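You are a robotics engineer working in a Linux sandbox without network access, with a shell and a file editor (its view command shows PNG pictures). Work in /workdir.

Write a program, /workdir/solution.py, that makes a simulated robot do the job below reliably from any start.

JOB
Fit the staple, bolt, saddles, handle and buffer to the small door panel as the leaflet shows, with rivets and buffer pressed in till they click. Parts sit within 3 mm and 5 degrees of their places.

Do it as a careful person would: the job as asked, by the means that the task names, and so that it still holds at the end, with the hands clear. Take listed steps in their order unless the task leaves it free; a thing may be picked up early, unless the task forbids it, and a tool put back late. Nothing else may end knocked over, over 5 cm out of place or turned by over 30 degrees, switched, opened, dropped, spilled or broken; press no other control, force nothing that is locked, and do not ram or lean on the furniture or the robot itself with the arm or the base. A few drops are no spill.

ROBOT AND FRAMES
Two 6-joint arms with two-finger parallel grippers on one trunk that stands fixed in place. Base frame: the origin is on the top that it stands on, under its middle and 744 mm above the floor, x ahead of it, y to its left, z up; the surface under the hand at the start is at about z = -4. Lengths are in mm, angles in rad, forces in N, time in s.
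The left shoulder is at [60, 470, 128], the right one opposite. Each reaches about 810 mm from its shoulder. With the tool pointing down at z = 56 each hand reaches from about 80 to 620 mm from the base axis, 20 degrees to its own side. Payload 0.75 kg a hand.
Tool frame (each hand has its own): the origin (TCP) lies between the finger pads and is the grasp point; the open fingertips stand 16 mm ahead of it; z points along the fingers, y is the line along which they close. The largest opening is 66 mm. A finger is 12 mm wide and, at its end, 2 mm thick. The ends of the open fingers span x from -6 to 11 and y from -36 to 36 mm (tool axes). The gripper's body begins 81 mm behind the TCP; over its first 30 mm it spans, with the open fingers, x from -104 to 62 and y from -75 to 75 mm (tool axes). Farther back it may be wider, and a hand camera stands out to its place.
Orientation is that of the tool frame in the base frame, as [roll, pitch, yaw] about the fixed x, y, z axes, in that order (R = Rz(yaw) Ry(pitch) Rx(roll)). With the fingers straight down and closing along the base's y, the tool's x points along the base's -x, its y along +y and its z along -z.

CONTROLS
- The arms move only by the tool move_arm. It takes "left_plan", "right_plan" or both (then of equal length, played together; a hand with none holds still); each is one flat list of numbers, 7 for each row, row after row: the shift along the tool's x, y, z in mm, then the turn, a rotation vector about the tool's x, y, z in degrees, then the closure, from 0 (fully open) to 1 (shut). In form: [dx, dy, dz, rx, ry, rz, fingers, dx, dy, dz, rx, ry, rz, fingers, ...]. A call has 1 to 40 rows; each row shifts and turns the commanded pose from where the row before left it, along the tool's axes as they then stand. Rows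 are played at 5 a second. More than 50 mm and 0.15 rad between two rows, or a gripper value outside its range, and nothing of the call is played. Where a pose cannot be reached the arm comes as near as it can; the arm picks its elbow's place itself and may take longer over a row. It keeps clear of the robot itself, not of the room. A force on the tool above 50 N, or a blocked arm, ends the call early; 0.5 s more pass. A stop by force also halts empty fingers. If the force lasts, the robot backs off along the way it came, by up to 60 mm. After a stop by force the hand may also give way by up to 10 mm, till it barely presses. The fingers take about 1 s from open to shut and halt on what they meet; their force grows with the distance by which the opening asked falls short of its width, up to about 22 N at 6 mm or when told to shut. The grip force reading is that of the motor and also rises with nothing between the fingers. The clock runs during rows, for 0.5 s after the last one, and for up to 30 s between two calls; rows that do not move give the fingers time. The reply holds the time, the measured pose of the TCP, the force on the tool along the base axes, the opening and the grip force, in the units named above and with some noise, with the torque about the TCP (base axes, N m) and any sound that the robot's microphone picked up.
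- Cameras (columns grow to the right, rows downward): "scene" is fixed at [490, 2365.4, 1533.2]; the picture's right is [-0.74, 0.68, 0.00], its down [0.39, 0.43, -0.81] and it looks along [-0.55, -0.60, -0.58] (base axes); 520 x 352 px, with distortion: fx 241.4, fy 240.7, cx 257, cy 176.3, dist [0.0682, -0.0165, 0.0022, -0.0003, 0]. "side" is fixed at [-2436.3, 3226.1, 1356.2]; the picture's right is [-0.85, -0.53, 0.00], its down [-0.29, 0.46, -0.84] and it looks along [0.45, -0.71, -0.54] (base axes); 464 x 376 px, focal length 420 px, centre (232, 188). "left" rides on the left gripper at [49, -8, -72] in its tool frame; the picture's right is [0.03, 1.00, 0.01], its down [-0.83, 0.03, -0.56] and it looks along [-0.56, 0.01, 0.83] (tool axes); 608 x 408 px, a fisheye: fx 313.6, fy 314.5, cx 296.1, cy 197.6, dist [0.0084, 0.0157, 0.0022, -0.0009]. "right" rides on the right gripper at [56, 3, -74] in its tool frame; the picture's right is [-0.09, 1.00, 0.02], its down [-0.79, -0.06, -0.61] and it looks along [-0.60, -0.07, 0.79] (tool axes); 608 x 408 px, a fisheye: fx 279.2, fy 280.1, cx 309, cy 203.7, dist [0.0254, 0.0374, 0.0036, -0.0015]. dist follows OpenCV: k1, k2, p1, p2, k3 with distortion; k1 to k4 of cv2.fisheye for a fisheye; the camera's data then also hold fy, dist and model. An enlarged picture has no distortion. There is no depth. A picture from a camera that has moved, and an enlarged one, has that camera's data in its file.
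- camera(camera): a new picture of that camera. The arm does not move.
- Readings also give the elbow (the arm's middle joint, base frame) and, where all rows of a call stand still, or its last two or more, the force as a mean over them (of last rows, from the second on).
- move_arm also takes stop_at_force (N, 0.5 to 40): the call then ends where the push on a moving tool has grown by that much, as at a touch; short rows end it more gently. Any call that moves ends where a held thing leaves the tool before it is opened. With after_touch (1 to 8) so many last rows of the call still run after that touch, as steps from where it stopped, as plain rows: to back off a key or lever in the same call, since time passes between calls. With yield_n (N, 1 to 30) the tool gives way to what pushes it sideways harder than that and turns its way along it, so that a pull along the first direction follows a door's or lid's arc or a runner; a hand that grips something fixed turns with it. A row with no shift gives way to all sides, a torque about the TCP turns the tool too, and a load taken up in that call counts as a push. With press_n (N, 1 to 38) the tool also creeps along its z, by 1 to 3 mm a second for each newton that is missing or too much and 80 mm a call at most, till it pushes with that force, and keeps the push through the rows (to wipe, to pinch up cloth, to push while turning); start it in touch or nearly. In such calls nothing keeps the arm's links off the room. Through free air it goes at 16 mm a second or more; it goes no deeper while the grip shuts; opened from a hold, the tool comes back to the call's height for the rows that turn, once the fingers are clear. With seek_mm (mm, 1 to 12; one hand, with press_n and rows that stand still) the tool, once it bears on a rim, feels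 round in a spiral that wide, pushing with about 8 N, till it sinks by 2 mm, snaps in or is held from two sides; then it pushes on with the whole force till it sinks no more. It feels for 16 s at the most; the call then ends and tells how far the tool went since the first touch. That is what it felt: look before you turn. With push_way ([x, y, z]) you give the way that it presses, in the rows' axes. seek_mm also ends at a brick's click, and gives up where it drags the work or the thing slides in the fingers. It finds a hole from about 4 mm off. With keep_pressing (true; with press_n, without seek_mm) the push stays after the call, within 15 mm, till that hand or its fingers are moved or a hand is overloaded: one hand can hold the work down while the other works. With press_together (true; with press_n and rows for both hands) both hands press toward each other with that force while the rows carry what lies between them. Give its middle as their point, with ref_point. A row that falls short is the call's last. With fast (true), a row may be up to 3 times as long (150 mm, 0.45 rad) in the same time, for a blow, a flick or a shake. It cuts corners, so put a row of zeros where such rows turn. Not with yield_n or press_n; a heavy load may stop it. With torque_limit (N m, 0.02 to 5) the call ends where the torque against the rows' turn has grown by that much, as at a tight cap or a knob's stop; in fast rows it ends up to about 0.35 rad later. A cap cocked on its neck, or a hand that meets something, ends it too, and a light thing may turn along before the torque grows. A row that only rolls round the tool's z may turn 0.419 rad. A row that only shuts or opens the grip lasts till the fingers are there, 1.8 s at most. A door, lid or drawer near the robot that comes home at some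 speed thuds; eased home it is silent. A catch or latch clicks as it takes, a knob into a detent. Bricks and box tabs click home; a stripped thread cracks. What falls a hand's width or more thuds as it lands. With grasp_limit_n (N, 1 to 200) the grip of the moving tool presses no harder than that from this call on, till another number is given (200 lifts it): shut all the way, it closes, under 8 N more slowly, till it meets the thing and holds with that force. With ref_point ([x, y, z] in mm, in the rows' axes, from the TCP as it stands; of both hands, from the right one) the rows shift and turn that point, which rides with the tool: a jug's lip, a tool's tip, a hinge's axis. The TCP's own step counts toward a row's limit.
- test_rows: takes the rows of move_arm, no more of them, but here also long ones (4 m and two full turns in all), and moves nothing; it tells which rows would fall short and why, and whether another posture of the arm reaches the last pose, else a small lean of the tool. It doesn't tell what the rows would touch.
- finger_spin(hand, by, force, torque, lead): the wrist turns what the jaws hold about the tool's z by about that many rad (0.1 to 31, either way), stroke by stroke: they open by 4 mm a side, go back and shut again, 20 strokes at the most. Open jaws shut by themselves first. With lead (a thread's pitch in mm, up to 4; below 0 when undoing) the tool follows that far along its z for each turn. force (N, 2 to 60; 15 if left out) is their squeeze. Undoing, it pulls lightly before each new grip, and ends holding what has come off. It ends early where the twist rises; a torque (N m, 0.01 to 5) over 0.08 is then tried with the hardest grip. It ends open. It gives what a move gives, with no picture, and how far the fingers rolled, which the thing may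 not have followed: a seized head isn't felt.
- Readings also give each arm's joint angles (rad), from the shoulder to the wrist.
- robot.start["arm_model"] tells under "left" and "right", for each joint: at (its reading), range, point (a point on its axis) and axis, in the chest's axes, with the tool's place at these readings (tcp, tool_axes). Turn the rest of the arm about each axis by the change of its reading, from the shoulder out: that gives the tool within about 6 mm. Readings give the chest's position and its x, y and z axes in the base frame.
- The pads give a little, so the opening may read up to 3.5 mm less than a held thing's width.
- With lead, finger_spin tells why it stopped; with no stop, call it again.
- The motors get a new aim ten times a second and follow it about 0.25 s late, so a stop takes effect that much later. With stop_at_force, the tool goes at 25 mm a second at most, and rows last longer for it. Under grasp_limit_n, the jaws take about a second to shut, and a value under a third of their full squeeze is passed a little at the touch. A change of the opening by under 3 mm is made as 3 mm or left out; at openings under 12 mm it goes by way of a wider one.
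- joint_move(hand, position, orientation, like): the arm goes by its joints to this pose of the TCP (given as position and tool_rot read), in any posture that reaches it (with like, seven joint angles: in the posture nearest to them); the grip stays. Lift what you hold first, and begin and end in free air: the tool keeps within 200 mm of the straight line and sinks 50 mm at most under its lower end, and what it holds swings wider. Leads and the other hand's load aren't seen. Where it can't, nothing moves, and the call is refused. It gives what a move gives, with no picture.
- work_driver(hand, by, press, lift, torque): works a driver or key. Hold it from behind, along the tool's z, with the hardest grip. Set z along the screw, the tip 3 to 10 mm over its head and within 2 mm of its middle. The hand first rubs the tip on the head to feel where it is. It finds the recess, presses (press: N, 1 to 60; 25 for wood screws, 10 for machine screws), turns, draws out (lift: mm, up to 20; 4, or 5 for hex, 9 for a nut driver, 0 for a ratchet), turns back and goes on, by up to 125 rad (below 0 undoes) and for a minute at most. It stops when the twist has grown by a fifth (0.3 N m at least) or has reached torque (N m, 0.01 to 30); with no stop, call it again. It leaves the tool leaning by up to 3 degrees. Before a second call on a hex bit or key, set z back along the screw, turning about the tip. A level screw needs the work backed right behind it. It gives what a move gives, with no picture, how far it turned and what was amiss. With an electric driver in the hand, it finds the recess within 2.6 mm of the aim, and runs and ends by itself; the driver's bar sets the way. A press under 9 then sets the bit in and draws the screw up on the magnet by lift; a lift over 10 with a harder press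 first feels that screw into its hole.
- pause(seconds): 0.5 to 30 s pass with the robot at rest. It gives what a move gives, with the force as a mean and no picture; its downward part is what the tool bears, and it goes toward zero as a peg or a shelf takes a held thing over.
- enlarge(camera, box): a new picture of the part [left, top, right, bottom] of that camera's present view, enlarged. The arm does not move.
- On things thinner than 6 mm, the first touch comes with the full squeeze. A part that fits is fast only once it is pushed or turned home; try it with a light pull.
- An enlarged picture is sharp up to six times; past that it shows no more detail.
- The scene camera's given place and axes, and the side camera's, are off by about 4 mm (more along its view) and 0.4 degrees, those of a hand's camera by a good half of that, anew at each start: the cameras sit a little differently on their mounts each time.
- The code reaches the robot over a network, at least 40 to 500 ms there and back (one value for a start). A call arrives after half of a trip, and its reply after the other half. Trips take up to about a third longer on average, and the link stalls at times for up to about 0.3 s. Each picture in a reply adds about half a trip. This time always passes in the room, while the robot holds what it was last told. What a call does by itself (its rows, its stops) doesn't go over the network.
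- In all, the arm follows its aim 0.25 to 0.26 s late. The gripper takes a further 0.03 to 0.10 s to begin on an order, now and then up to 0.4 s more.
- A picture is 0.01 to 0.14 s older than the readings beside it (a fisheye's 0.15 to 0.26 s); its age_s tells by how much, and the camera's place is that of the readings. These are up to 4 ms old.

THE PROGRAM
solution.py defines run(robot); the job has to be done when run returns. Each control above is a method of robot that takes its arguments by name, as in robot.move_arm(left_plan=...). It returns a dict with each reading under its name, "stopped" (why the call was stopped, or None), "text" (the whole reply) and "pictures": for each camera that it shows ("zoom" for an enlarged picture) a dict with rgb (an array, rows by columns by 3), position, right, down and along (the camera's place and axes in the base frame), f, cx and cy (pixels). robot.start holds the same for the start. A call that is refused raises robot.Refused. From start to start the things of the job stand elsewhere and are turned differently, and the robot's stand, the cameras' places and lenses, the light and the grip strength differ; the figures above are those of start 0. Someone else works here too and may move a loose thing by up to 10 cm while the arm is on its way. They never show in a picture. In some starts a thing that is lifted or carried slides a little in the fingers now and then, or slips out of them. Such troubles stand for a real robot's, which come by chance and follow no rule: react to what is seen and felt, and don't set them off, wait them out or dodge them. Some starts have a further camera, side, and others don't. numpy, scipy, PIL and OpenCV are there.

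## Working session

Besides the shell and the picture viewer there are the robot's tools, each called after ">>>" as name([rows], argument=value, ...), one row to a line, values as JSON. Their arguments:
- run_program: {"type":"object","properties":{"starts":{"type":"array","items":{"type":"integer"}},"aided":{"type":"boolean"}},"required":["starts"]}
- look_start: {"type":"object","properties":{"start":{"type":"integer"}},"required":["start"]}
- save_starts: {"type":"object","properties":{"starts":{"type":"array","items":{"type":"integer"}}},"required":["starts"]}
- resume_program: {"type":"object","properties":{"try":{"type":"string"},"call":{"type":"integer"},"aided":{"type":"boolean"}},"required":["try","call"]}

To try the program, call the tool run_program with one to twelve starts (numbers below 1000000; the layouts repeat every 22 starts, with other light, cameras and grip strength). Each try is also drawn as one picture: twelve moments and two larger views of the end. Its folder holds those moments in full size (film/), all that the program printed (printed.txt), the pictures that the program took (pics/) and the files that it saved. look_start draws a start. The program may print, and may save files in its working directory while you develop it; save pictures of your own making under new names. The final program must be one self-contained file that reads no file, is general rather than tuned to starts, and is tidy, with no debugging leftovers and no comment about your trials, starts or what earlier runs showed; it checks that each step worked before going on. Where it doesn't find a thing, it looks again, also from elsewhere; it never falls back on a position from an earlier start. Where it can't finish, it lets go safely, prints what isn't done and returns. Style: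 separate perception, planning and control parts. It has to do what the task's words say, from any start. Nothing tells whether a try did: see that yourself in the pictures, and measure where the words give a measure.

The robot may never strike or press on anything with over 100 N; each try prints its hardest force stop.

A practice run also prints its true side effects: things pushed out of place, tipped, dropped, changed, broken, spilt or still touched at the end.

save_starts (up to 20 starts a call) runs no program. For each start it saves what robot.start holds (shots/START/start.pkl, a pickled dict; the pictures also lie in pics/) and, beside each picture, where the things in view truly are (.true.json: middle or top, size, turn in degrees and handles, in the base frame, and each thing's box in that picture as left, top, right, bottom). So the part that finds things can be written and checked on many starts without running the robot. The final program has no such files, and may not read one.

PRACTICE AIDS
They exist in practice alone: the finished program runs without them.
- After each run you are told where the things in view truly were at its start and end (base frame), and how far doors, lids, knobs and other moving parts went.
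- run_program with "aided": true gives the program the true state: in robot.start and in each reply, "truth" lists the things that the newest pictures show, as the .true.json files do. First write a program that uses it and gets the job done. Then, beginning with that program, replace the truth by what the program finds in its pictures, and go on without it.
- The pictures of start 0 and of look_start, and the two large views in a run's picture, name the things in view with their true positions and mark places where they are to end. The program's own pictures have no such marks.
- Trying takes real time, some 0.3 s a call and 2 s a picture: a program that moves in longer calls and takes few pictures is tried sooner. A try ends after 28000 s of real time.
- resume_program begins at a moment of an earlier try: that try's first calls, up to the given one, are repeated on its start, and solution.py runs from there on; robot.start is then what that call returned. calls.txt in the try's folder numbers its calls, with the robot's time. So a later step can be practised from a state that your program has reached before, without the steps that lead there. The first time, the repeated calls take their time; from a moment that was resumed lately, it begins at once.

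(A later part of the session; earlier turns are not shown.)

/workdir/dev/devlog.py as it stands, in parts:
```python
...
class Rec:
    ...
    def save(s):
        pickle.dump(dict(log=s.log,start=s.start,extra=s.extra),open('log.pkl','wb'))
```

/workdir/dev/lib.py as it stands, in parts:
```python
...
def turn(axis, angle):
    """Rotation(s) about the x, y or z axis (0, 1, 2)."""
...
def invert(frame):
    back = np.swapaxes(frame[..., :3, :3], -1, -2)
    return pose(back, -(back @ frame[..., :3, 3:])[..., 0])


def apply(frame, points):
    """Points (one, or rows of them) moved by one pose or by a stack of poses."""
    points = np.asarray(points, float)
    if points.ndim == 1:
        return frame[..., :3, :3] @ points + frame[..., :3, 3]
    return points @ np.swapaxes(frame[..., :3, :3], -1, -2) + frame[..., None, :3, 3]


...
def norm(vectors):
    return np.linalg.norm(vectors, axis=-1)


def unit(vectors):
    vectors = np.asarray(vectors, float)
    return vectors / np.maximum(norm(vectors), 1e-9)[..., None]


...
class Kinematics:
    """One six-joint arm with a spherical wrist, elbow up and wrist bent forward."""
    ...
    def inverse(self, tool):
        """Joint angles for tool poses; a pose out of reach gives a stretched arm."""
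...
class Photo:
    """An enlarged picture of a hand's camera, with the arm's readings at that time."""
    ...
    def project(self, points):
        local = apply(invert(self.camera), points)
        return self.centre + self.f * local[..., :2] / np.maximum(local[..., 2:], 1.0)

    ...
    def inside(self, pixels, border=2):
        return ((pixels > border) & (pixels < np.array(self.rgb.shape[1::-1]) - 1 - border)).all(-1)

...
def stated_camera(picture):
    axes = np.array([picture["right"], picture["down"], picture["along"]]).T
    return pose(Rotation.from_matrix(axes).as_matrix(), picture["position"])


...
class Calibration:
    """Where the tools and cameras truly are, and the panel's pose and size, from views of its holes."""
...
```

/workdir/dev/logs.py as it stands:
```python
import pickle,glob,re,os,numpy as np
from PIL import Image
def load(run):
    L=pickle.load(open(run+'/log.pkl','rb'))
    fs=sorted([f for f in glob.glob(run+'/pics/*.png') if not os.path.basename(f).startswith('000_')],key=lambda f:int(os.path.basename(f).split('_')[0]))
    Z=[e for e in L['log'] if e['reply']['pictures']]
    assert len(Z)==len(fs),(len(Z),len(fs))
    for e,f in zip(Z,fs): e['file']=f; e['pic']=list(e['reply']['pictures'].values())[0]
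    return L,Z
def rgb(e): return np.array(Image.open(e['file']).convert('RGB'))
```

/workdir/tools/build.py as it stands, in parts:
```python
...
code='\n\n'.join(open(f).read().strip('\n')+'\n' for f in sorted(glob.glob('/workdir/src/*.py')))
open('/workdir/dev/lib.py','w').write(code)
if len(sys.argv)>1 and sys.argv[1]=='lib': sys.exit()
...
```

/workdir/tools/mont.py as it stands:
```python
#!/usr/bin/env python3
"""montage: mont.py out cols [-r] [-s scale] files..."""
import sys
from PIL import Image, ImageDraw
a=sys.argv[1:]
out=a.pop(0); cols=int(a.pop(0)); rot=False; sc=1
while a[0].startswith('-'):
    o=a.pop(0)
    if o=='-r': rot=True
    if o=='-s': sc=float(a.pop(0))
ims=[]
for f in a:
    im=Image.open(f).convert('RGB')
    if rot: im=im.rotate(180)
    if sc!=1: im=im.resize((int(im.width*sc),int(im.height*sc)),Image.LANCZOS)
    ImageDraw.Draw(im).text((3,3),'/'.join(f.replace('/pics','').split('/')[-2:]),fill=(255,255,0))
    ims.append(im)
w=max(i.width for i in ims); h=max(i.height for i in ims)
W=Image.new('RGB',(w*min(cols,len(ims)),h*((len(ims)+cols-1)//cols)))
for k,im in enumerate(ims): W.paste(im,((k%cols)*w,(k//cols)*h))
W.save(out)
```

```bash
cd /workdir && python3 - <<'E'
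import sys; sys.path.insert(0,'dev')
from logs import *
from lib import *
np.set_printoptions(precision=2,suppress=True,linewidth=170)
fs=[]
for s in range(12):
    run='runs/008_start%d'%s if s else 'runs/007_start0'
    L,Z=load(run)
    K=Kinematics(L['start'],'right')
    for e in L['log']:
        if 'ctl' in e and e['ctl'][0]=='right' and e['ctl'][3][1]<-.3:
            q=e['ctl'][2]
            corner=K.shoulder+300*(turn(2,q[0]*K.sign)@turn(1,q[1]))[:,2]
            print(s,q,corner,e['reply']['right_elbow'],e['reply']['stopped'] is not None)
    S=[e for e in Z if e.get('tag')=='survey']
    fs.append(S[2]['file'])
import os
os.system('python3 tools/mont.py /tmp/m.png 4 -r -s 0.65 '+' '.join(fs))
E
```

```text
0 [ 1.21 -0.49  2.36 -0.3   0.73  0.62] [   9.64 -602.27  392.52] [27.9, -552.9, 421.0] False
0 [ 1.31 -0.47  1.98 -0.03  1.62 -1.57] [  24.67 -602.07  395.04] [37.9, -551.0, 421.9] False
0 [ 0.05 -0.38  1.92  0.21  1.66  1.11] [ -50.1  -475.28  407.02] [5.0, -472.9, 428.9] False
0 [ 0.13 -0.42  2.02  0.06  1.52  0.13] [ -60.58 -485.15  402.28] [-6.9, -478.0, 426.0] False
1 [ 1.33 -0.46  1.97 -0.01  1.69 -1.51] [  27.97 -598.29  397.29] [41.1, -547.0, 423.9] False
1 [ 0.05 -0.37  1.92  0.24  1.73  1.15] [ -48.55 -475.15  407.62] [6.9, -473.0, 428.9] False
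1 [ 0.13 -0.41  2.02  0.08  1.59  0.18] [ -58.34 -485.51  403.24] [-4.0, -478.0, 426.9] False
2 [ 1.31 -0.45  1.97 -0.1   1.66 -1.49] [  26.64 -595.93  398.24] [39.9, -544.1, 423.9] False
2 [ 0.06 -0.37  1.91  0.14  1.7   1.2 ] [ -47.66 -476.38  407.94] [7.9, -473.0, 428.9] False
2 [ 0.14 -0.4   2.01 -0.01  1.56  0.23] [ -56.37 -486.19  404.04] [-2.0, -479.1, 427.1] False
3 [ 1.32 -0.41  1.93 -0.05  1.68 -1.57] [  30.43 -584.86  403.56] [44.0, -532.2, 426.9] True
3 [ 0.11 -0.36  1.89  0.19  1.72  1.17] [ -45.62 -481.61  408.55] [10.1, -475.9, 429.9] False
3 [ 0.19 -0.39  1.99  0.03  1.59  0.18] [ -52.86 -491.14  405.16] [1.1, -480.9, 427.9] False
4 [ 1.33 -0.36  1.9  -0.1   1.65 -1.59] [  34.6  -573.66  408.37] [48.0, -519.0, 430.0] True
4 [ 0.15 -0.36  1.88  0.14  1.7   1.17] [ -43.68 -485.16  409.11] [10.9, -477.0, 430.0] False
4 [ 0.24 -0.4   1.99 -0.03  1.58  0.2 ] [ -53.04 -497.84  404.49] [-0.1, -484.8, 428.1] False
5 [ 1.31 -0.45  1.96 -0.21  1.67 -1.57] [  25.84 -597.27  397.51] [40.2, -544.9, 423.7] False
5 [ 0.06 -0.37  1.91  0.03  1.72  1.11] [ -47.77 -476.78  407.89] [7.9, -473.1, 429.1] False
5 [ 0.15 -0.41  2.01 -0.12  1.57  0.14] [ -57.76 -487.2   403.39] [-4.1, -479.0, 426.8] False
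6 [ 1.33 -0.45  1.96 -0.17  1.63 -1.6 ] [  29.07 -595.72  398.63] [41.9, -543.1, 424.0] False
6 [ 0.06 -0.37  1.91  0.07  1.67  1.07] [ -47.29 -476.31  408.09] [8.0, -473.0, 428.9] False
6 [ 0.14 -0.4   2.01 -0.09  1.53  0.1 ] [ -57.05 -486.04  403.76] [-3.1, -478.9, 426.8] False
7 [ 1.33 -0.46  1.98 -0.17  1.66 -1.52] [  27.94 -598.59  397.14] [41.0, -547.0, 424.0] False
7 [ 0.06 -0.37  1.91  0.08  1.71  1.15] [ -48.81 -476.28  407.5 ] [6.9, -472.9, 429.0] False
7 [ 0.14 -0.41  2.02 -0.08  1.56  0.17] [ -59.17 -486.61  402.81] [-4.9, -479.1, 427.1] False
8 [ 1.32 -0.45  1.96 -0.12  1.56 -1.55] [  27.72 -596.75  397.99] [41.0, -544.9, 423.9] False
8 [ 0.05 -0.37  1.91  0.14  1.6   1.13] [ -49.12 -475.29  407.4 ] [6.1, -473.0, 429.0] False
8 [ 0.13 -0.41  2.02 -0.01  1.45  0.15] [ -58.38 -485.23  403.23] [-4.0, -478.0, 426.9] False
9 [ 1.32 -0.42  1.95 -0.13  1.69 -1.5 ] [  29.85 -589.49  401.52] [42.8, -537.2, 426.0] True
9 [ 0.11 -0.36  1.9   0.1   1.74  1.24] [ -46.   -481.63  408.41] [10.0, -476.0, 429.9] False
9 [ 0.2  -0.4   2.01 -0.06  1.6   0.27] [ -54.9  -493.36  404.14] [-1.2, -481.8, 428.0] False
10 [ 1.33 -0.37  1.91 -0.07  1.63 -1.55] [  34.49 -575.9   407.52] [47.0, -522.1, 429.0] True
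10 [ 0.14 -0.36  1.89  0.17  1.67  1.2 ] [ -44.88 -484.7   408.69] [9.9, -477.2, 430.1] False
10 [ 0.23 -0.4   1.99  0.    1.55  0.23] [ -52.99 -495.96  404.69] [-0.1, -484.0, 427.9] False
11 [ 1.32 -0.43  1.95 -0.11  1.61 -1.52] [  29.24 -591.35  400.63] [43.1, -539.0, 426.0] True
11 [ 0.09 -0.37  1.91  0.12  1.66  1.19] [ -49.02 -479.66  407.32] [6.1, -475.0, 428.9] False
11 [ 0.18 -0.41  2.01 -0.04  1.52  0.22] [ -57.53 -491.13  403.21] [-4.0, -481.0, 427.1] False
```

View /tmp/m.png

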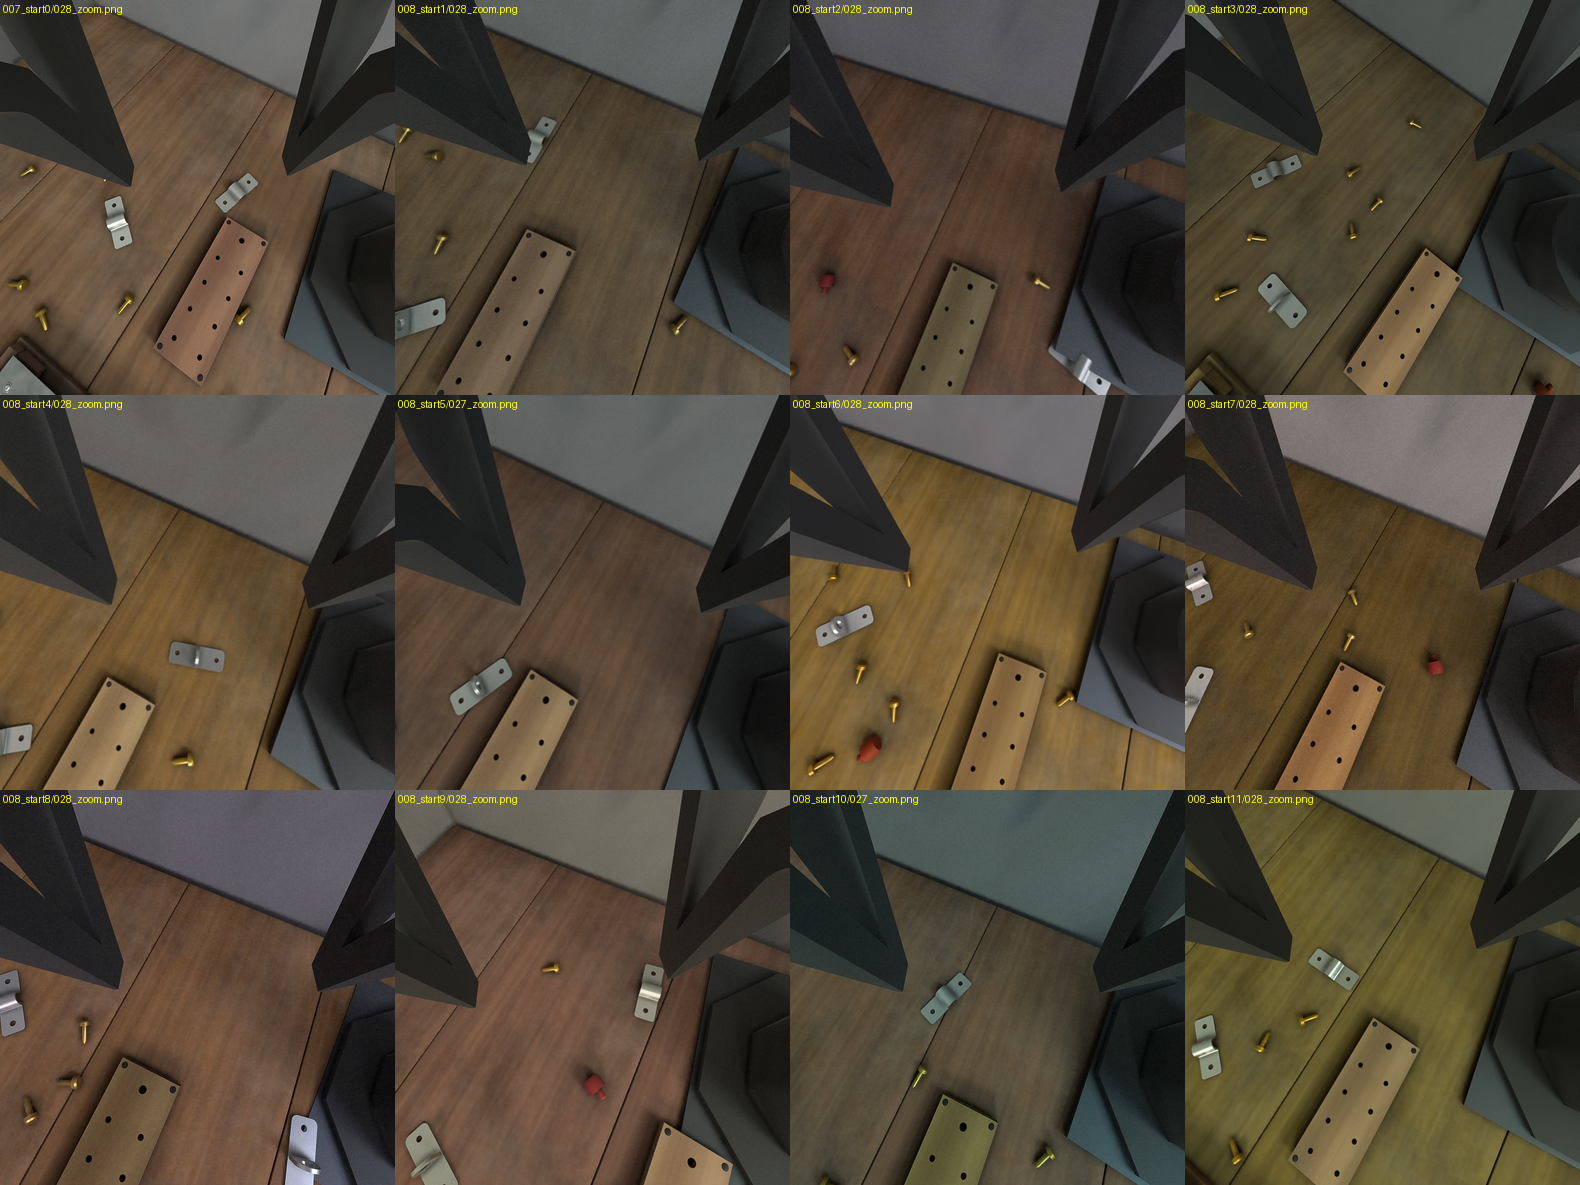

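```bash
cd /workdir && cat > dev/data.py <<'E'
import sys; sys.path.insert(0,'/workdir/dev')
from logs import *
from lib import *
np.set_printoptions(precision=2,suppress=True,linewidth=170)
def survey_run(s): return '/workdir/runs/008_start%d'%s if s else '/workdir/runs/007_start0'
def photos(run):
    L,Z=load(run)
    cal=Calibration(L['start']); cal.errors=L['extra']['errors']; cal.placing=L['extra']['placing']
    P=[]
    for e in Z:
        side=e['args']['camera']; pic=dict(e['pic'],rgb=rgb(e))
        q=cal.arms[side].inverse(stated_camera(pic)@invert(cal.mounts[side]))
        p=Photo(pic,side,q,e['last'][side+'_width'],cal); p.tag=e.get('tag'); p.e=e; P.append(p)
    return L,cal,P
def truths(L):
    T=[]
    for tr in [L['start'].get('truth')]+[e['reply'].get('truth') for e in L['log']]:
        for t in tr or []:
            if 'centre' in t and not any(u['name']==t['name'] and norm(np.subtract(u['centre'],t['centre']))<4 for u in T): T.append(t)
    return T
E
python3 - <<'E'
import sys; sys.path.insert(0,'/workdir/dev')
from data import *
ims=[]
for s in range(12):
    L,cal,P=photos(survey_run(s))
    z=cal.placing[2]-30*cal.scale
    X,Y=np.meshgrid(np.arange(620,-80,-1.6),np.arange(600,-620,-1.6),indexing='ij')
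    pts=np.stack([X,Y,X*0+z],-1).reshape(-1,3)
    out=np.zeros(X.shape+(3,),np.uint8); best=np.zeros(X.shape)
    for p in P:
        px=p.project(pts).reshape(X.shape+(2,)).astype(np.float32)
        im=cv2.remap(p.rgb,px[...,0],px[...,1],cv2.INTER_LINEAR)
        tip=p.project(apply(p.tool,[[8,-30,18],[8,30,18]]))
        ok=p.inside(px)&((px[...,1]<tip[:,1].min())|((px[...,0]>tip[0,0])&(px[...,0]<tip[1,0])))
        w=ok*(-unit(pts-p.eye)[:,2]).reshape(X.shape)
        out[w>best]=im[w>best]; best=np.maximum(best,w)
    cv2.putText(out,str(s),(5,20),0,.7,(255,255,0),2)
    ims.append(out)
Image.fromarray(np.vstack([np.hstack(ims[i:i+2]) for i in range(0,6,2)])).save('/tmp/a.png')
Image.fromarray(np.vstack([np.hstack(ims[i:i+2]) for i in range(6,12,2)])).save('/tmp/b.png')
E
```

```text
(no output)
```

View /tmp/a.png

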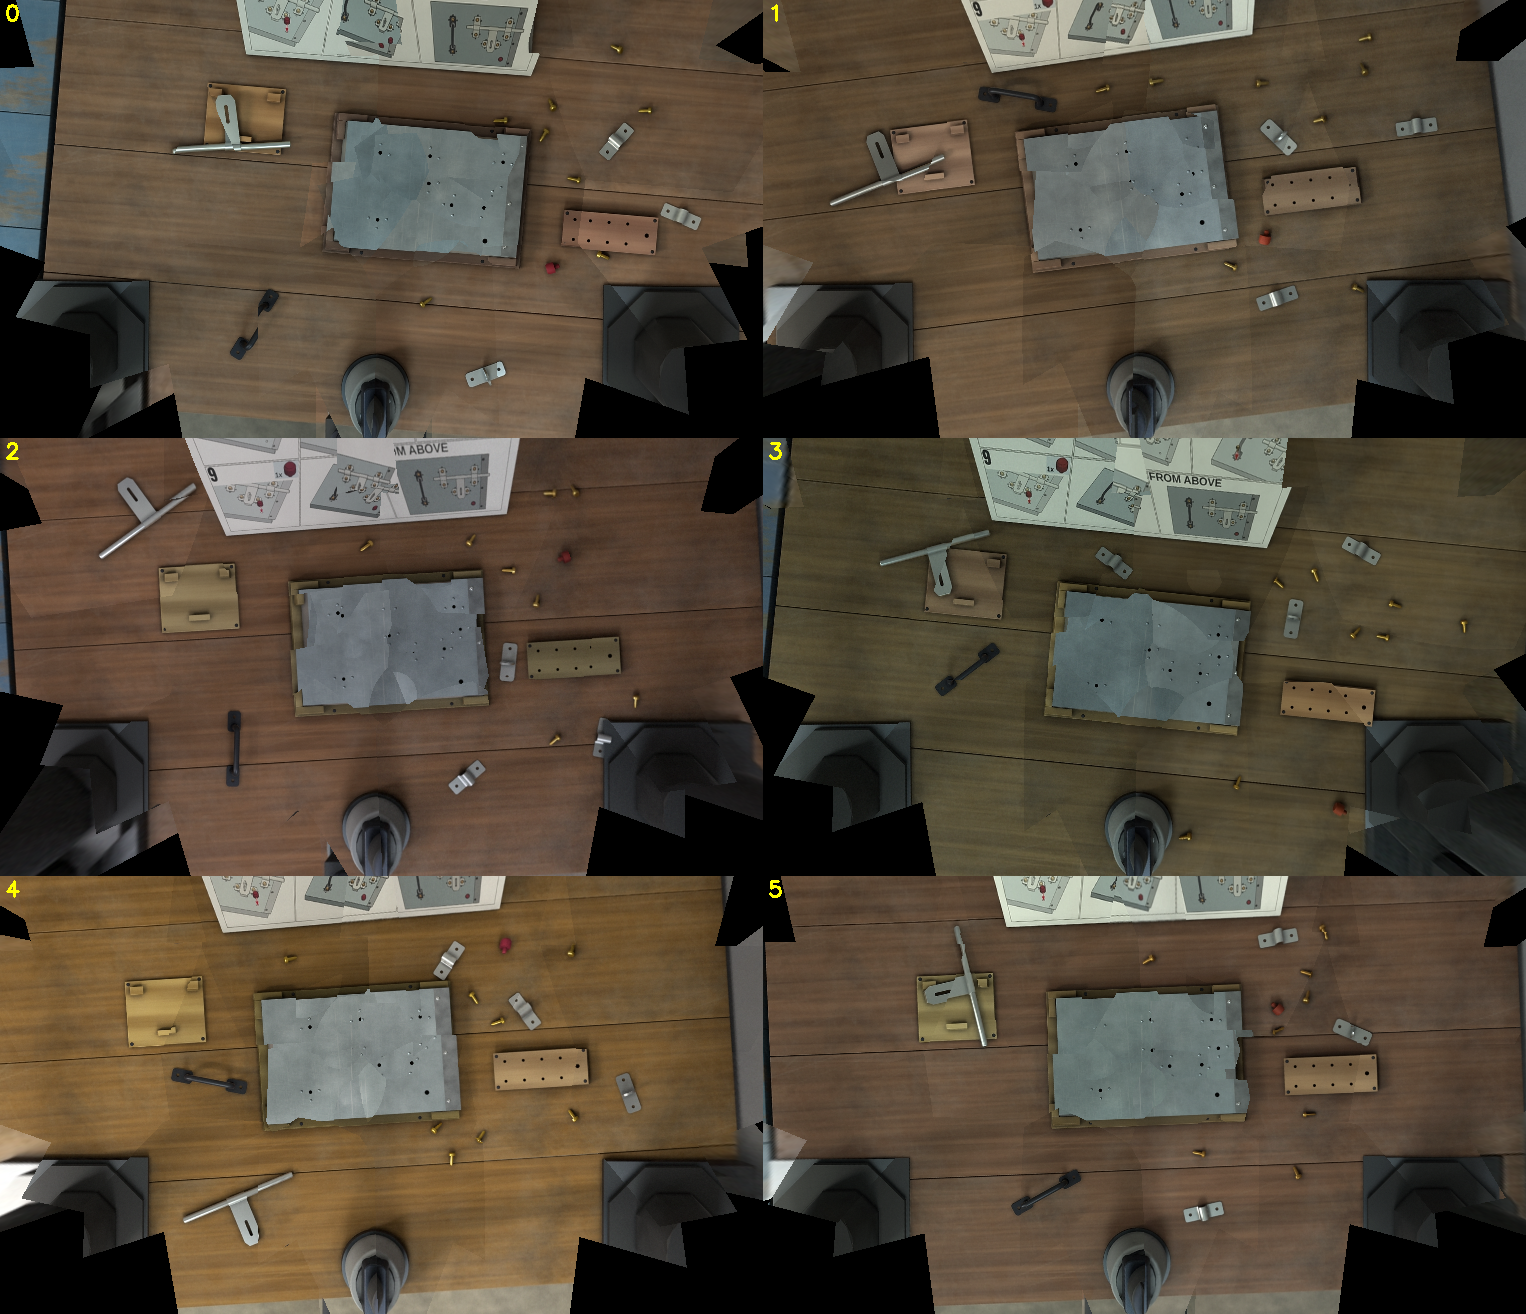

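View /tmp/b.png

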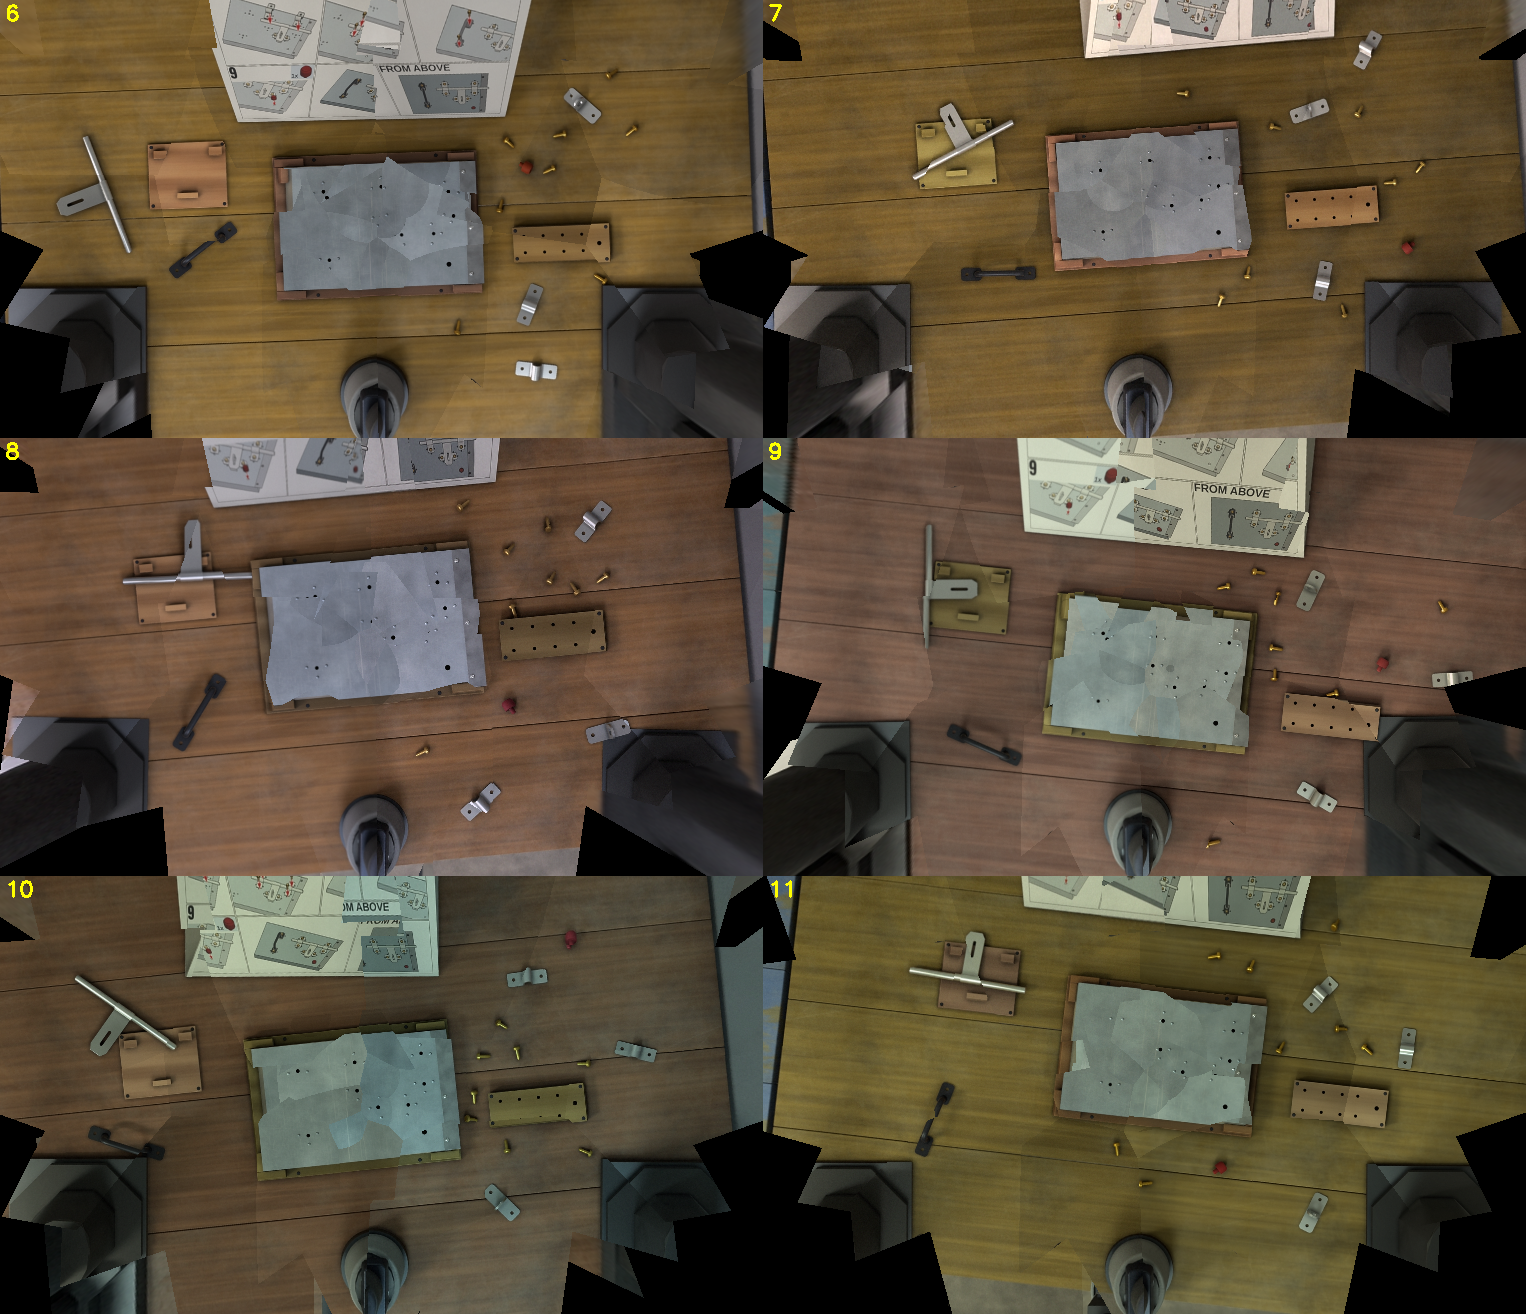

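```bash
cd /workdir && python3 - <<'E'
import sys; sys.path.insert(0,'/workdir/dev')
from data import *
L,Z=load('runs/005_start0')
print(L.keys(), Z[0].keys())
import collections
T=collections.defaultdict(list)
for e in Z: T[str(e.get('tag'))].append(e['file'])
for k,v in T.items(): print(k,len(v),[os.path.basename(f) for f in v])
E
```

```text
dict_keys(['log', 'start']) dict_keys(['n', 'name', 'args', 'reply', 'cmd', 'last', 'tag', 'file', 'pic'])
saddle 4 ['005_zoom.png', '008_zoom.png', '010_zoom.png', '013_zoom.png']
rivet 4 ['018_zoom.png', '021_zoom.png', '024_zoom.png', '027_zoom.png']
buffer 4 ['032_zoom.png', '035_zoom.png', '038_zoom.png', '041_zoom.png']
staple 4 ['046_zoom.png', '049_zoom.png', '052_zoom.png', '054_zoom.png']
rack 2 ['060_zoom.png', '062_zoom.png']
pips 3 ['067_zoom.png', '070_zoom.png', '072_zoom.png']
corner 3 ['077_zoom.png', '080_zoom.png', '082_zoom.png']
handle 4 ['089_zoom.png', '091_zoom.png', '094_zoom.png', '096_zoom.png']
bolt 4 ['101_zoom.png', '103_zoom.png', '106_zoom.png', '108_zoom.png']
hasp 3 ['113_zoom.png', '115_zoom.png', '118_zoom.png']
hand 4 ['126_zoom.png', '135_zoom.png', '140_zoom.png', '148_zoom.png']
tips 6 ['127_zoom.png', '132_zoom.png', '136_zoom.png', '141_zoom.png', '145_zoom.png', '149_zoom.png']
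```

```bash
cd /workdir && R=runs/005_start0/pics; python3 tools/mont.py /tmp/a.png 4 -r -s 0.7 $R/{005,008,010,013,018,021,024,027,032,035,038,041,046,049,052,054}_zoom.png;  python3 tools/mont.py /tmp/b.png 4 -r -s 0.7 $R/{089,091,094,096,101,103,106,108,113,115,118,067,060,077,080,070}_zoom.png
```

```text
(no output)
```

View /tmp/a.png

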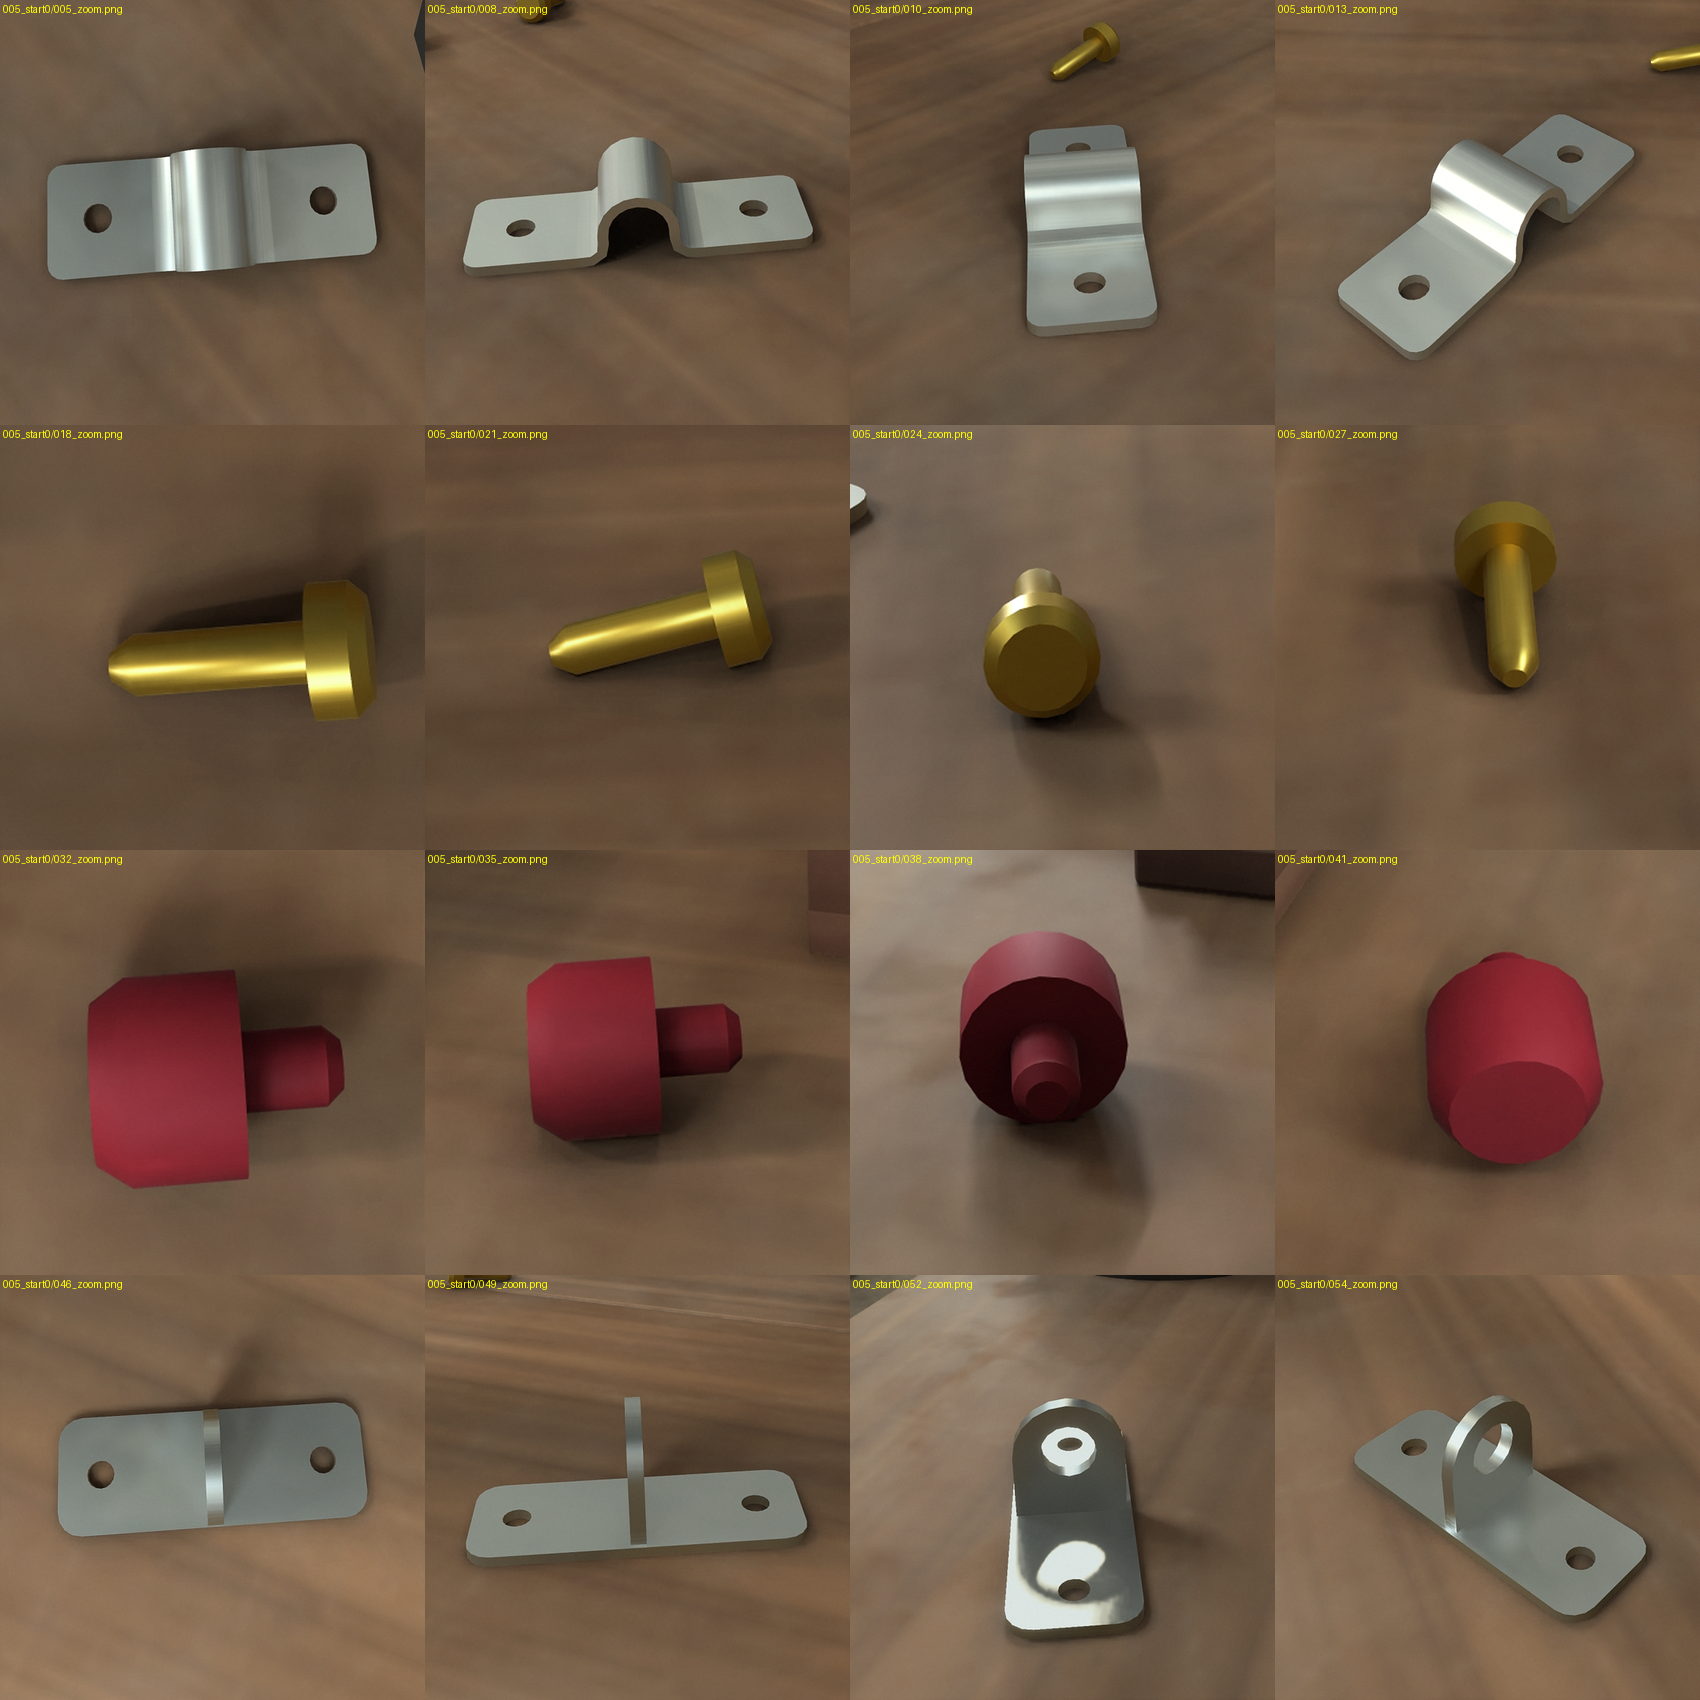

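View /tmp/b.png

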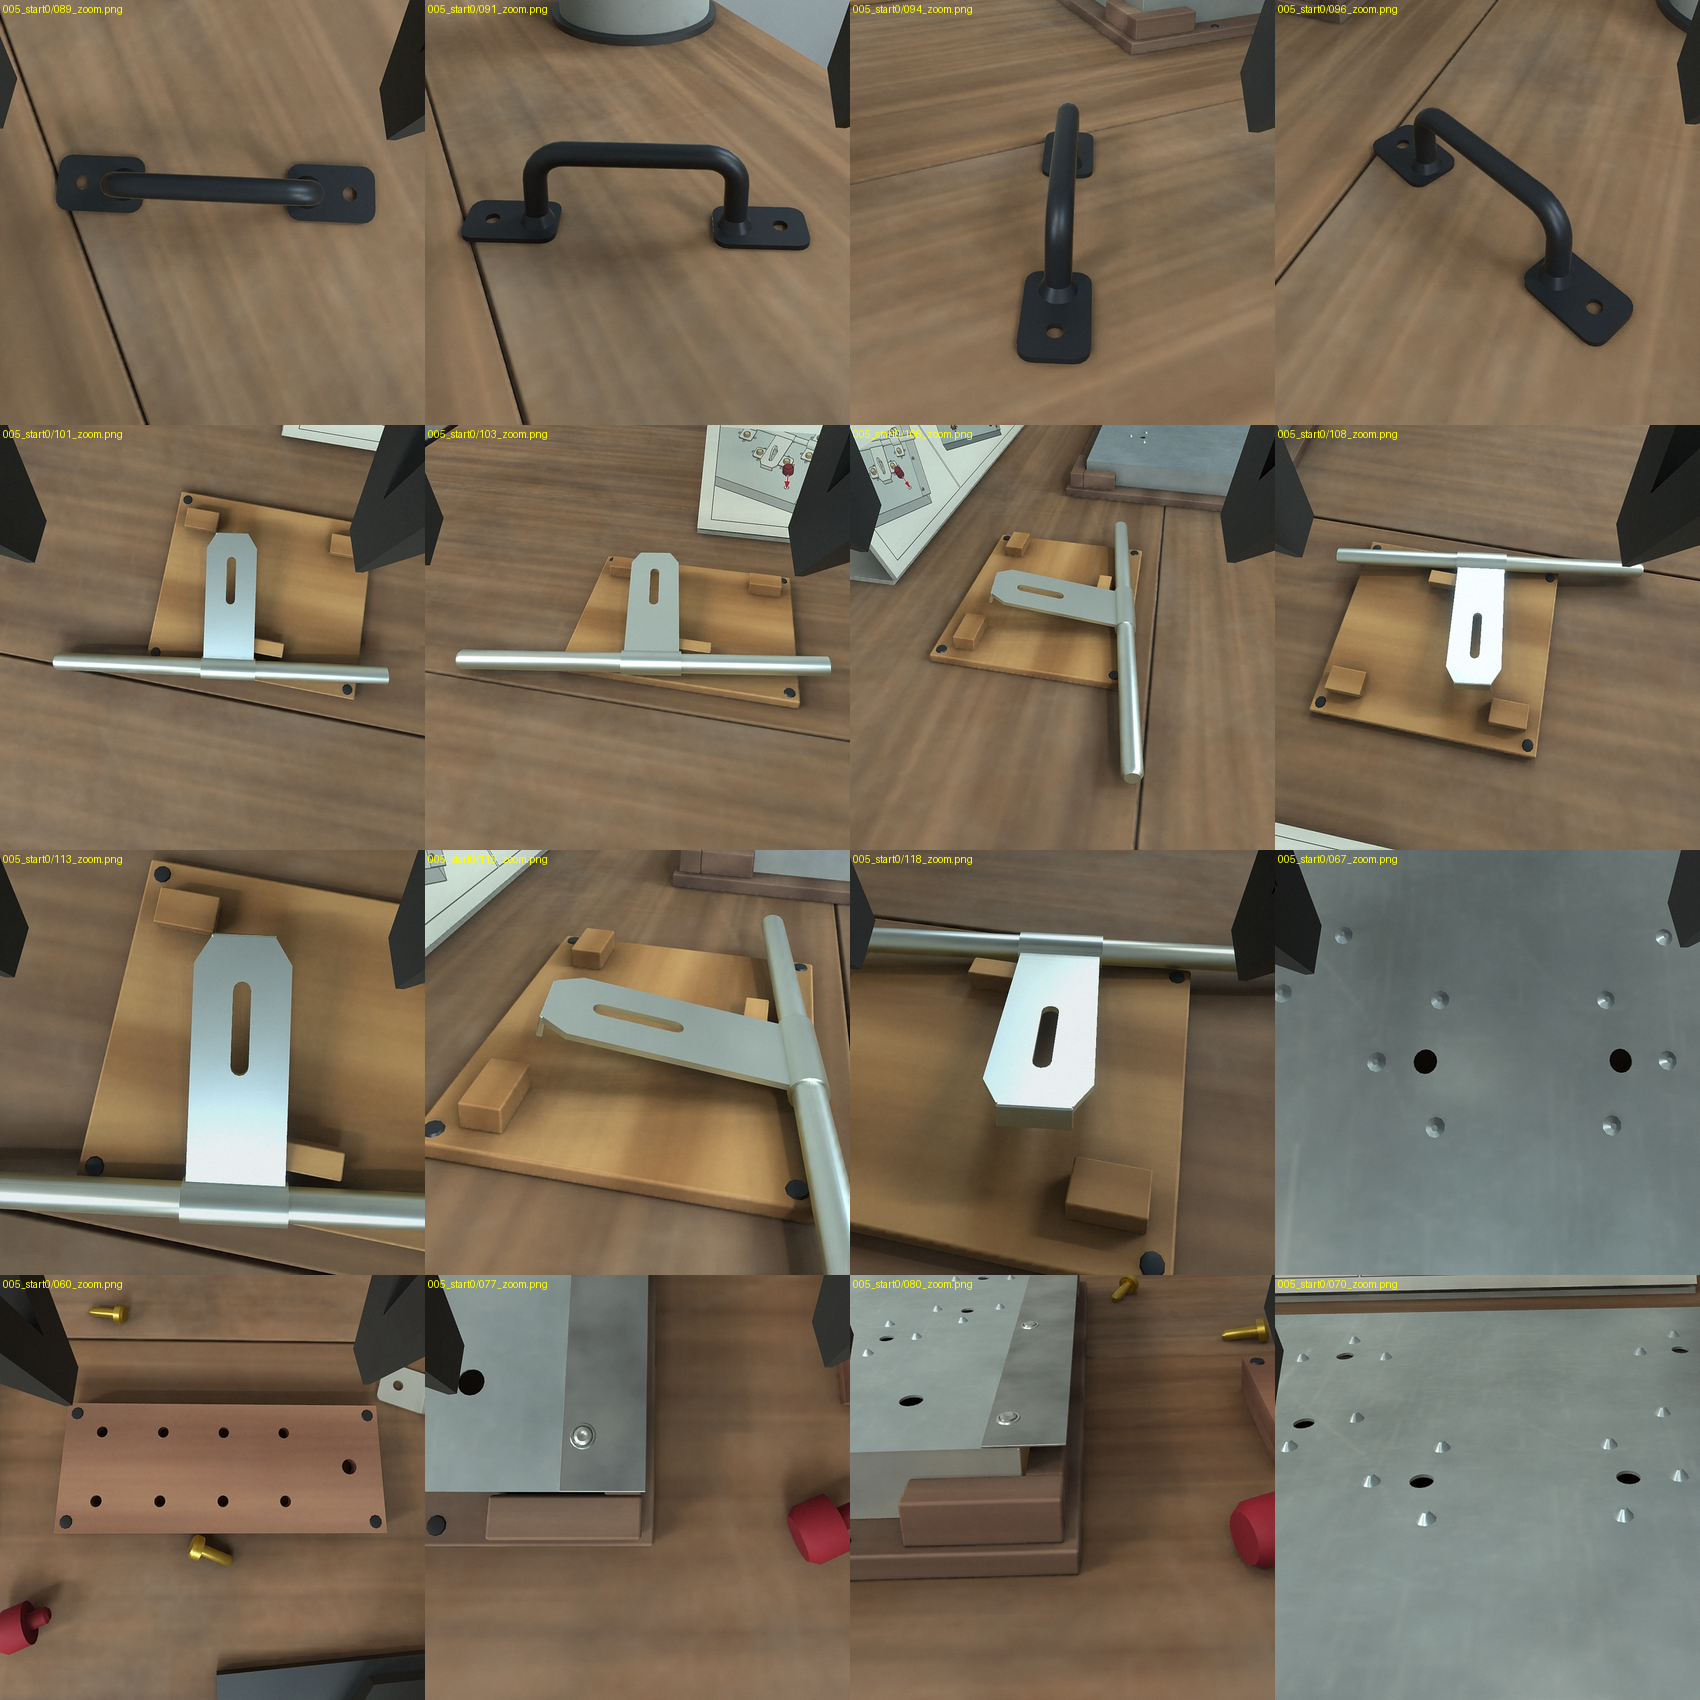

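```bash
cd /workdir && R=runs/005_start0/pics; python3 tools/mont.py /tmp/a.png 4 -r -s 0.7 $R/{126,135,140,148,127,132,136,141,145,149}_zoom.png; python3 - <<'E'
import sys; sys.path.insert(0,'/workdir/dev')
from data import *
L,Z=load('runs/005_start0')
for e in Z[-10:]: print(e['file'],e['args'],e['last']['left_width'],e['last']['right_width'],e['last']['left_position'],e['last']['right_position'])
E
```

```text
runs/005_start0/pics/126_zoom.png {'camera': 'left', 'box': [130, 0, 470, 380]} 66.1 66.1 [255.5, 15.3, 176.3] [247.2, -197.0, 121.4]
runs/005_start0/pics/127_zoom.png {'camera': 'left', 'box': [250, 41, 355, 146]} 66.1 66.1 [255.5, 15.3, 176.3] [247.2, -197.0, 121.4]
runs/005_start0/pics/132_zoom.png {'camera': 'left', 'box': [271, 62, 334, 125]} 66.1 12.9 [255.5, 15.3, 176.2] [246.8, -197.2, 120.0]
runs/005_start0/pics/135_zoom.png {'camera': 'left', 'box': [130, 0, 470, 380]} 66.1 0.0 [255.5, 15.3, 176.2] [246.7, -197.2, 120.0]
runs/005_start0/pics/136_zoom.png {'camera': 'left', 'box': [271, 62, 334, 125]} 66.1 0.0 [255.5, 15.3, 176.2] [246.7, -197.2, 120.0]
runs/005_start0/pics/140_zoom.png {'camera': 'left', 'box': [130, 0, 470, 380]} 66.1 65.5 [255.5, 15.3, 176.2] [246.3, -197.0, 118.8]
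runs/005_start0/pics/141_zoom.png {'camera': 'left', 'box': [250, 41, 355, 146]} 66.1 65.5 [255.5, 15.3, 176.2] [246.3, -197.0, 118.8]
runs/005_start0/pics/145_zoom.png {'camera': 'left', 'box': [271, 62, 334, 125]} 66.1 13.3 [255.5, 15.3, 176.2] [246.3, -196.9, 118.8]
runs/005_start0/pics/148_zoom.png {'camera': 'left', 'box': [130, 0, 470, 380]} 66.1 0.0 [255.5, 15.3, 176.2] [246.3, -196.9, 118.8]
runs/005_start0/pics/149_zoom.png {'camera': 'left', 'box': [271, 62, 334, 125]} 66.1 0.0 [255.5, 15.3, 176.2] [246.3, -196.9, 118.8]
```

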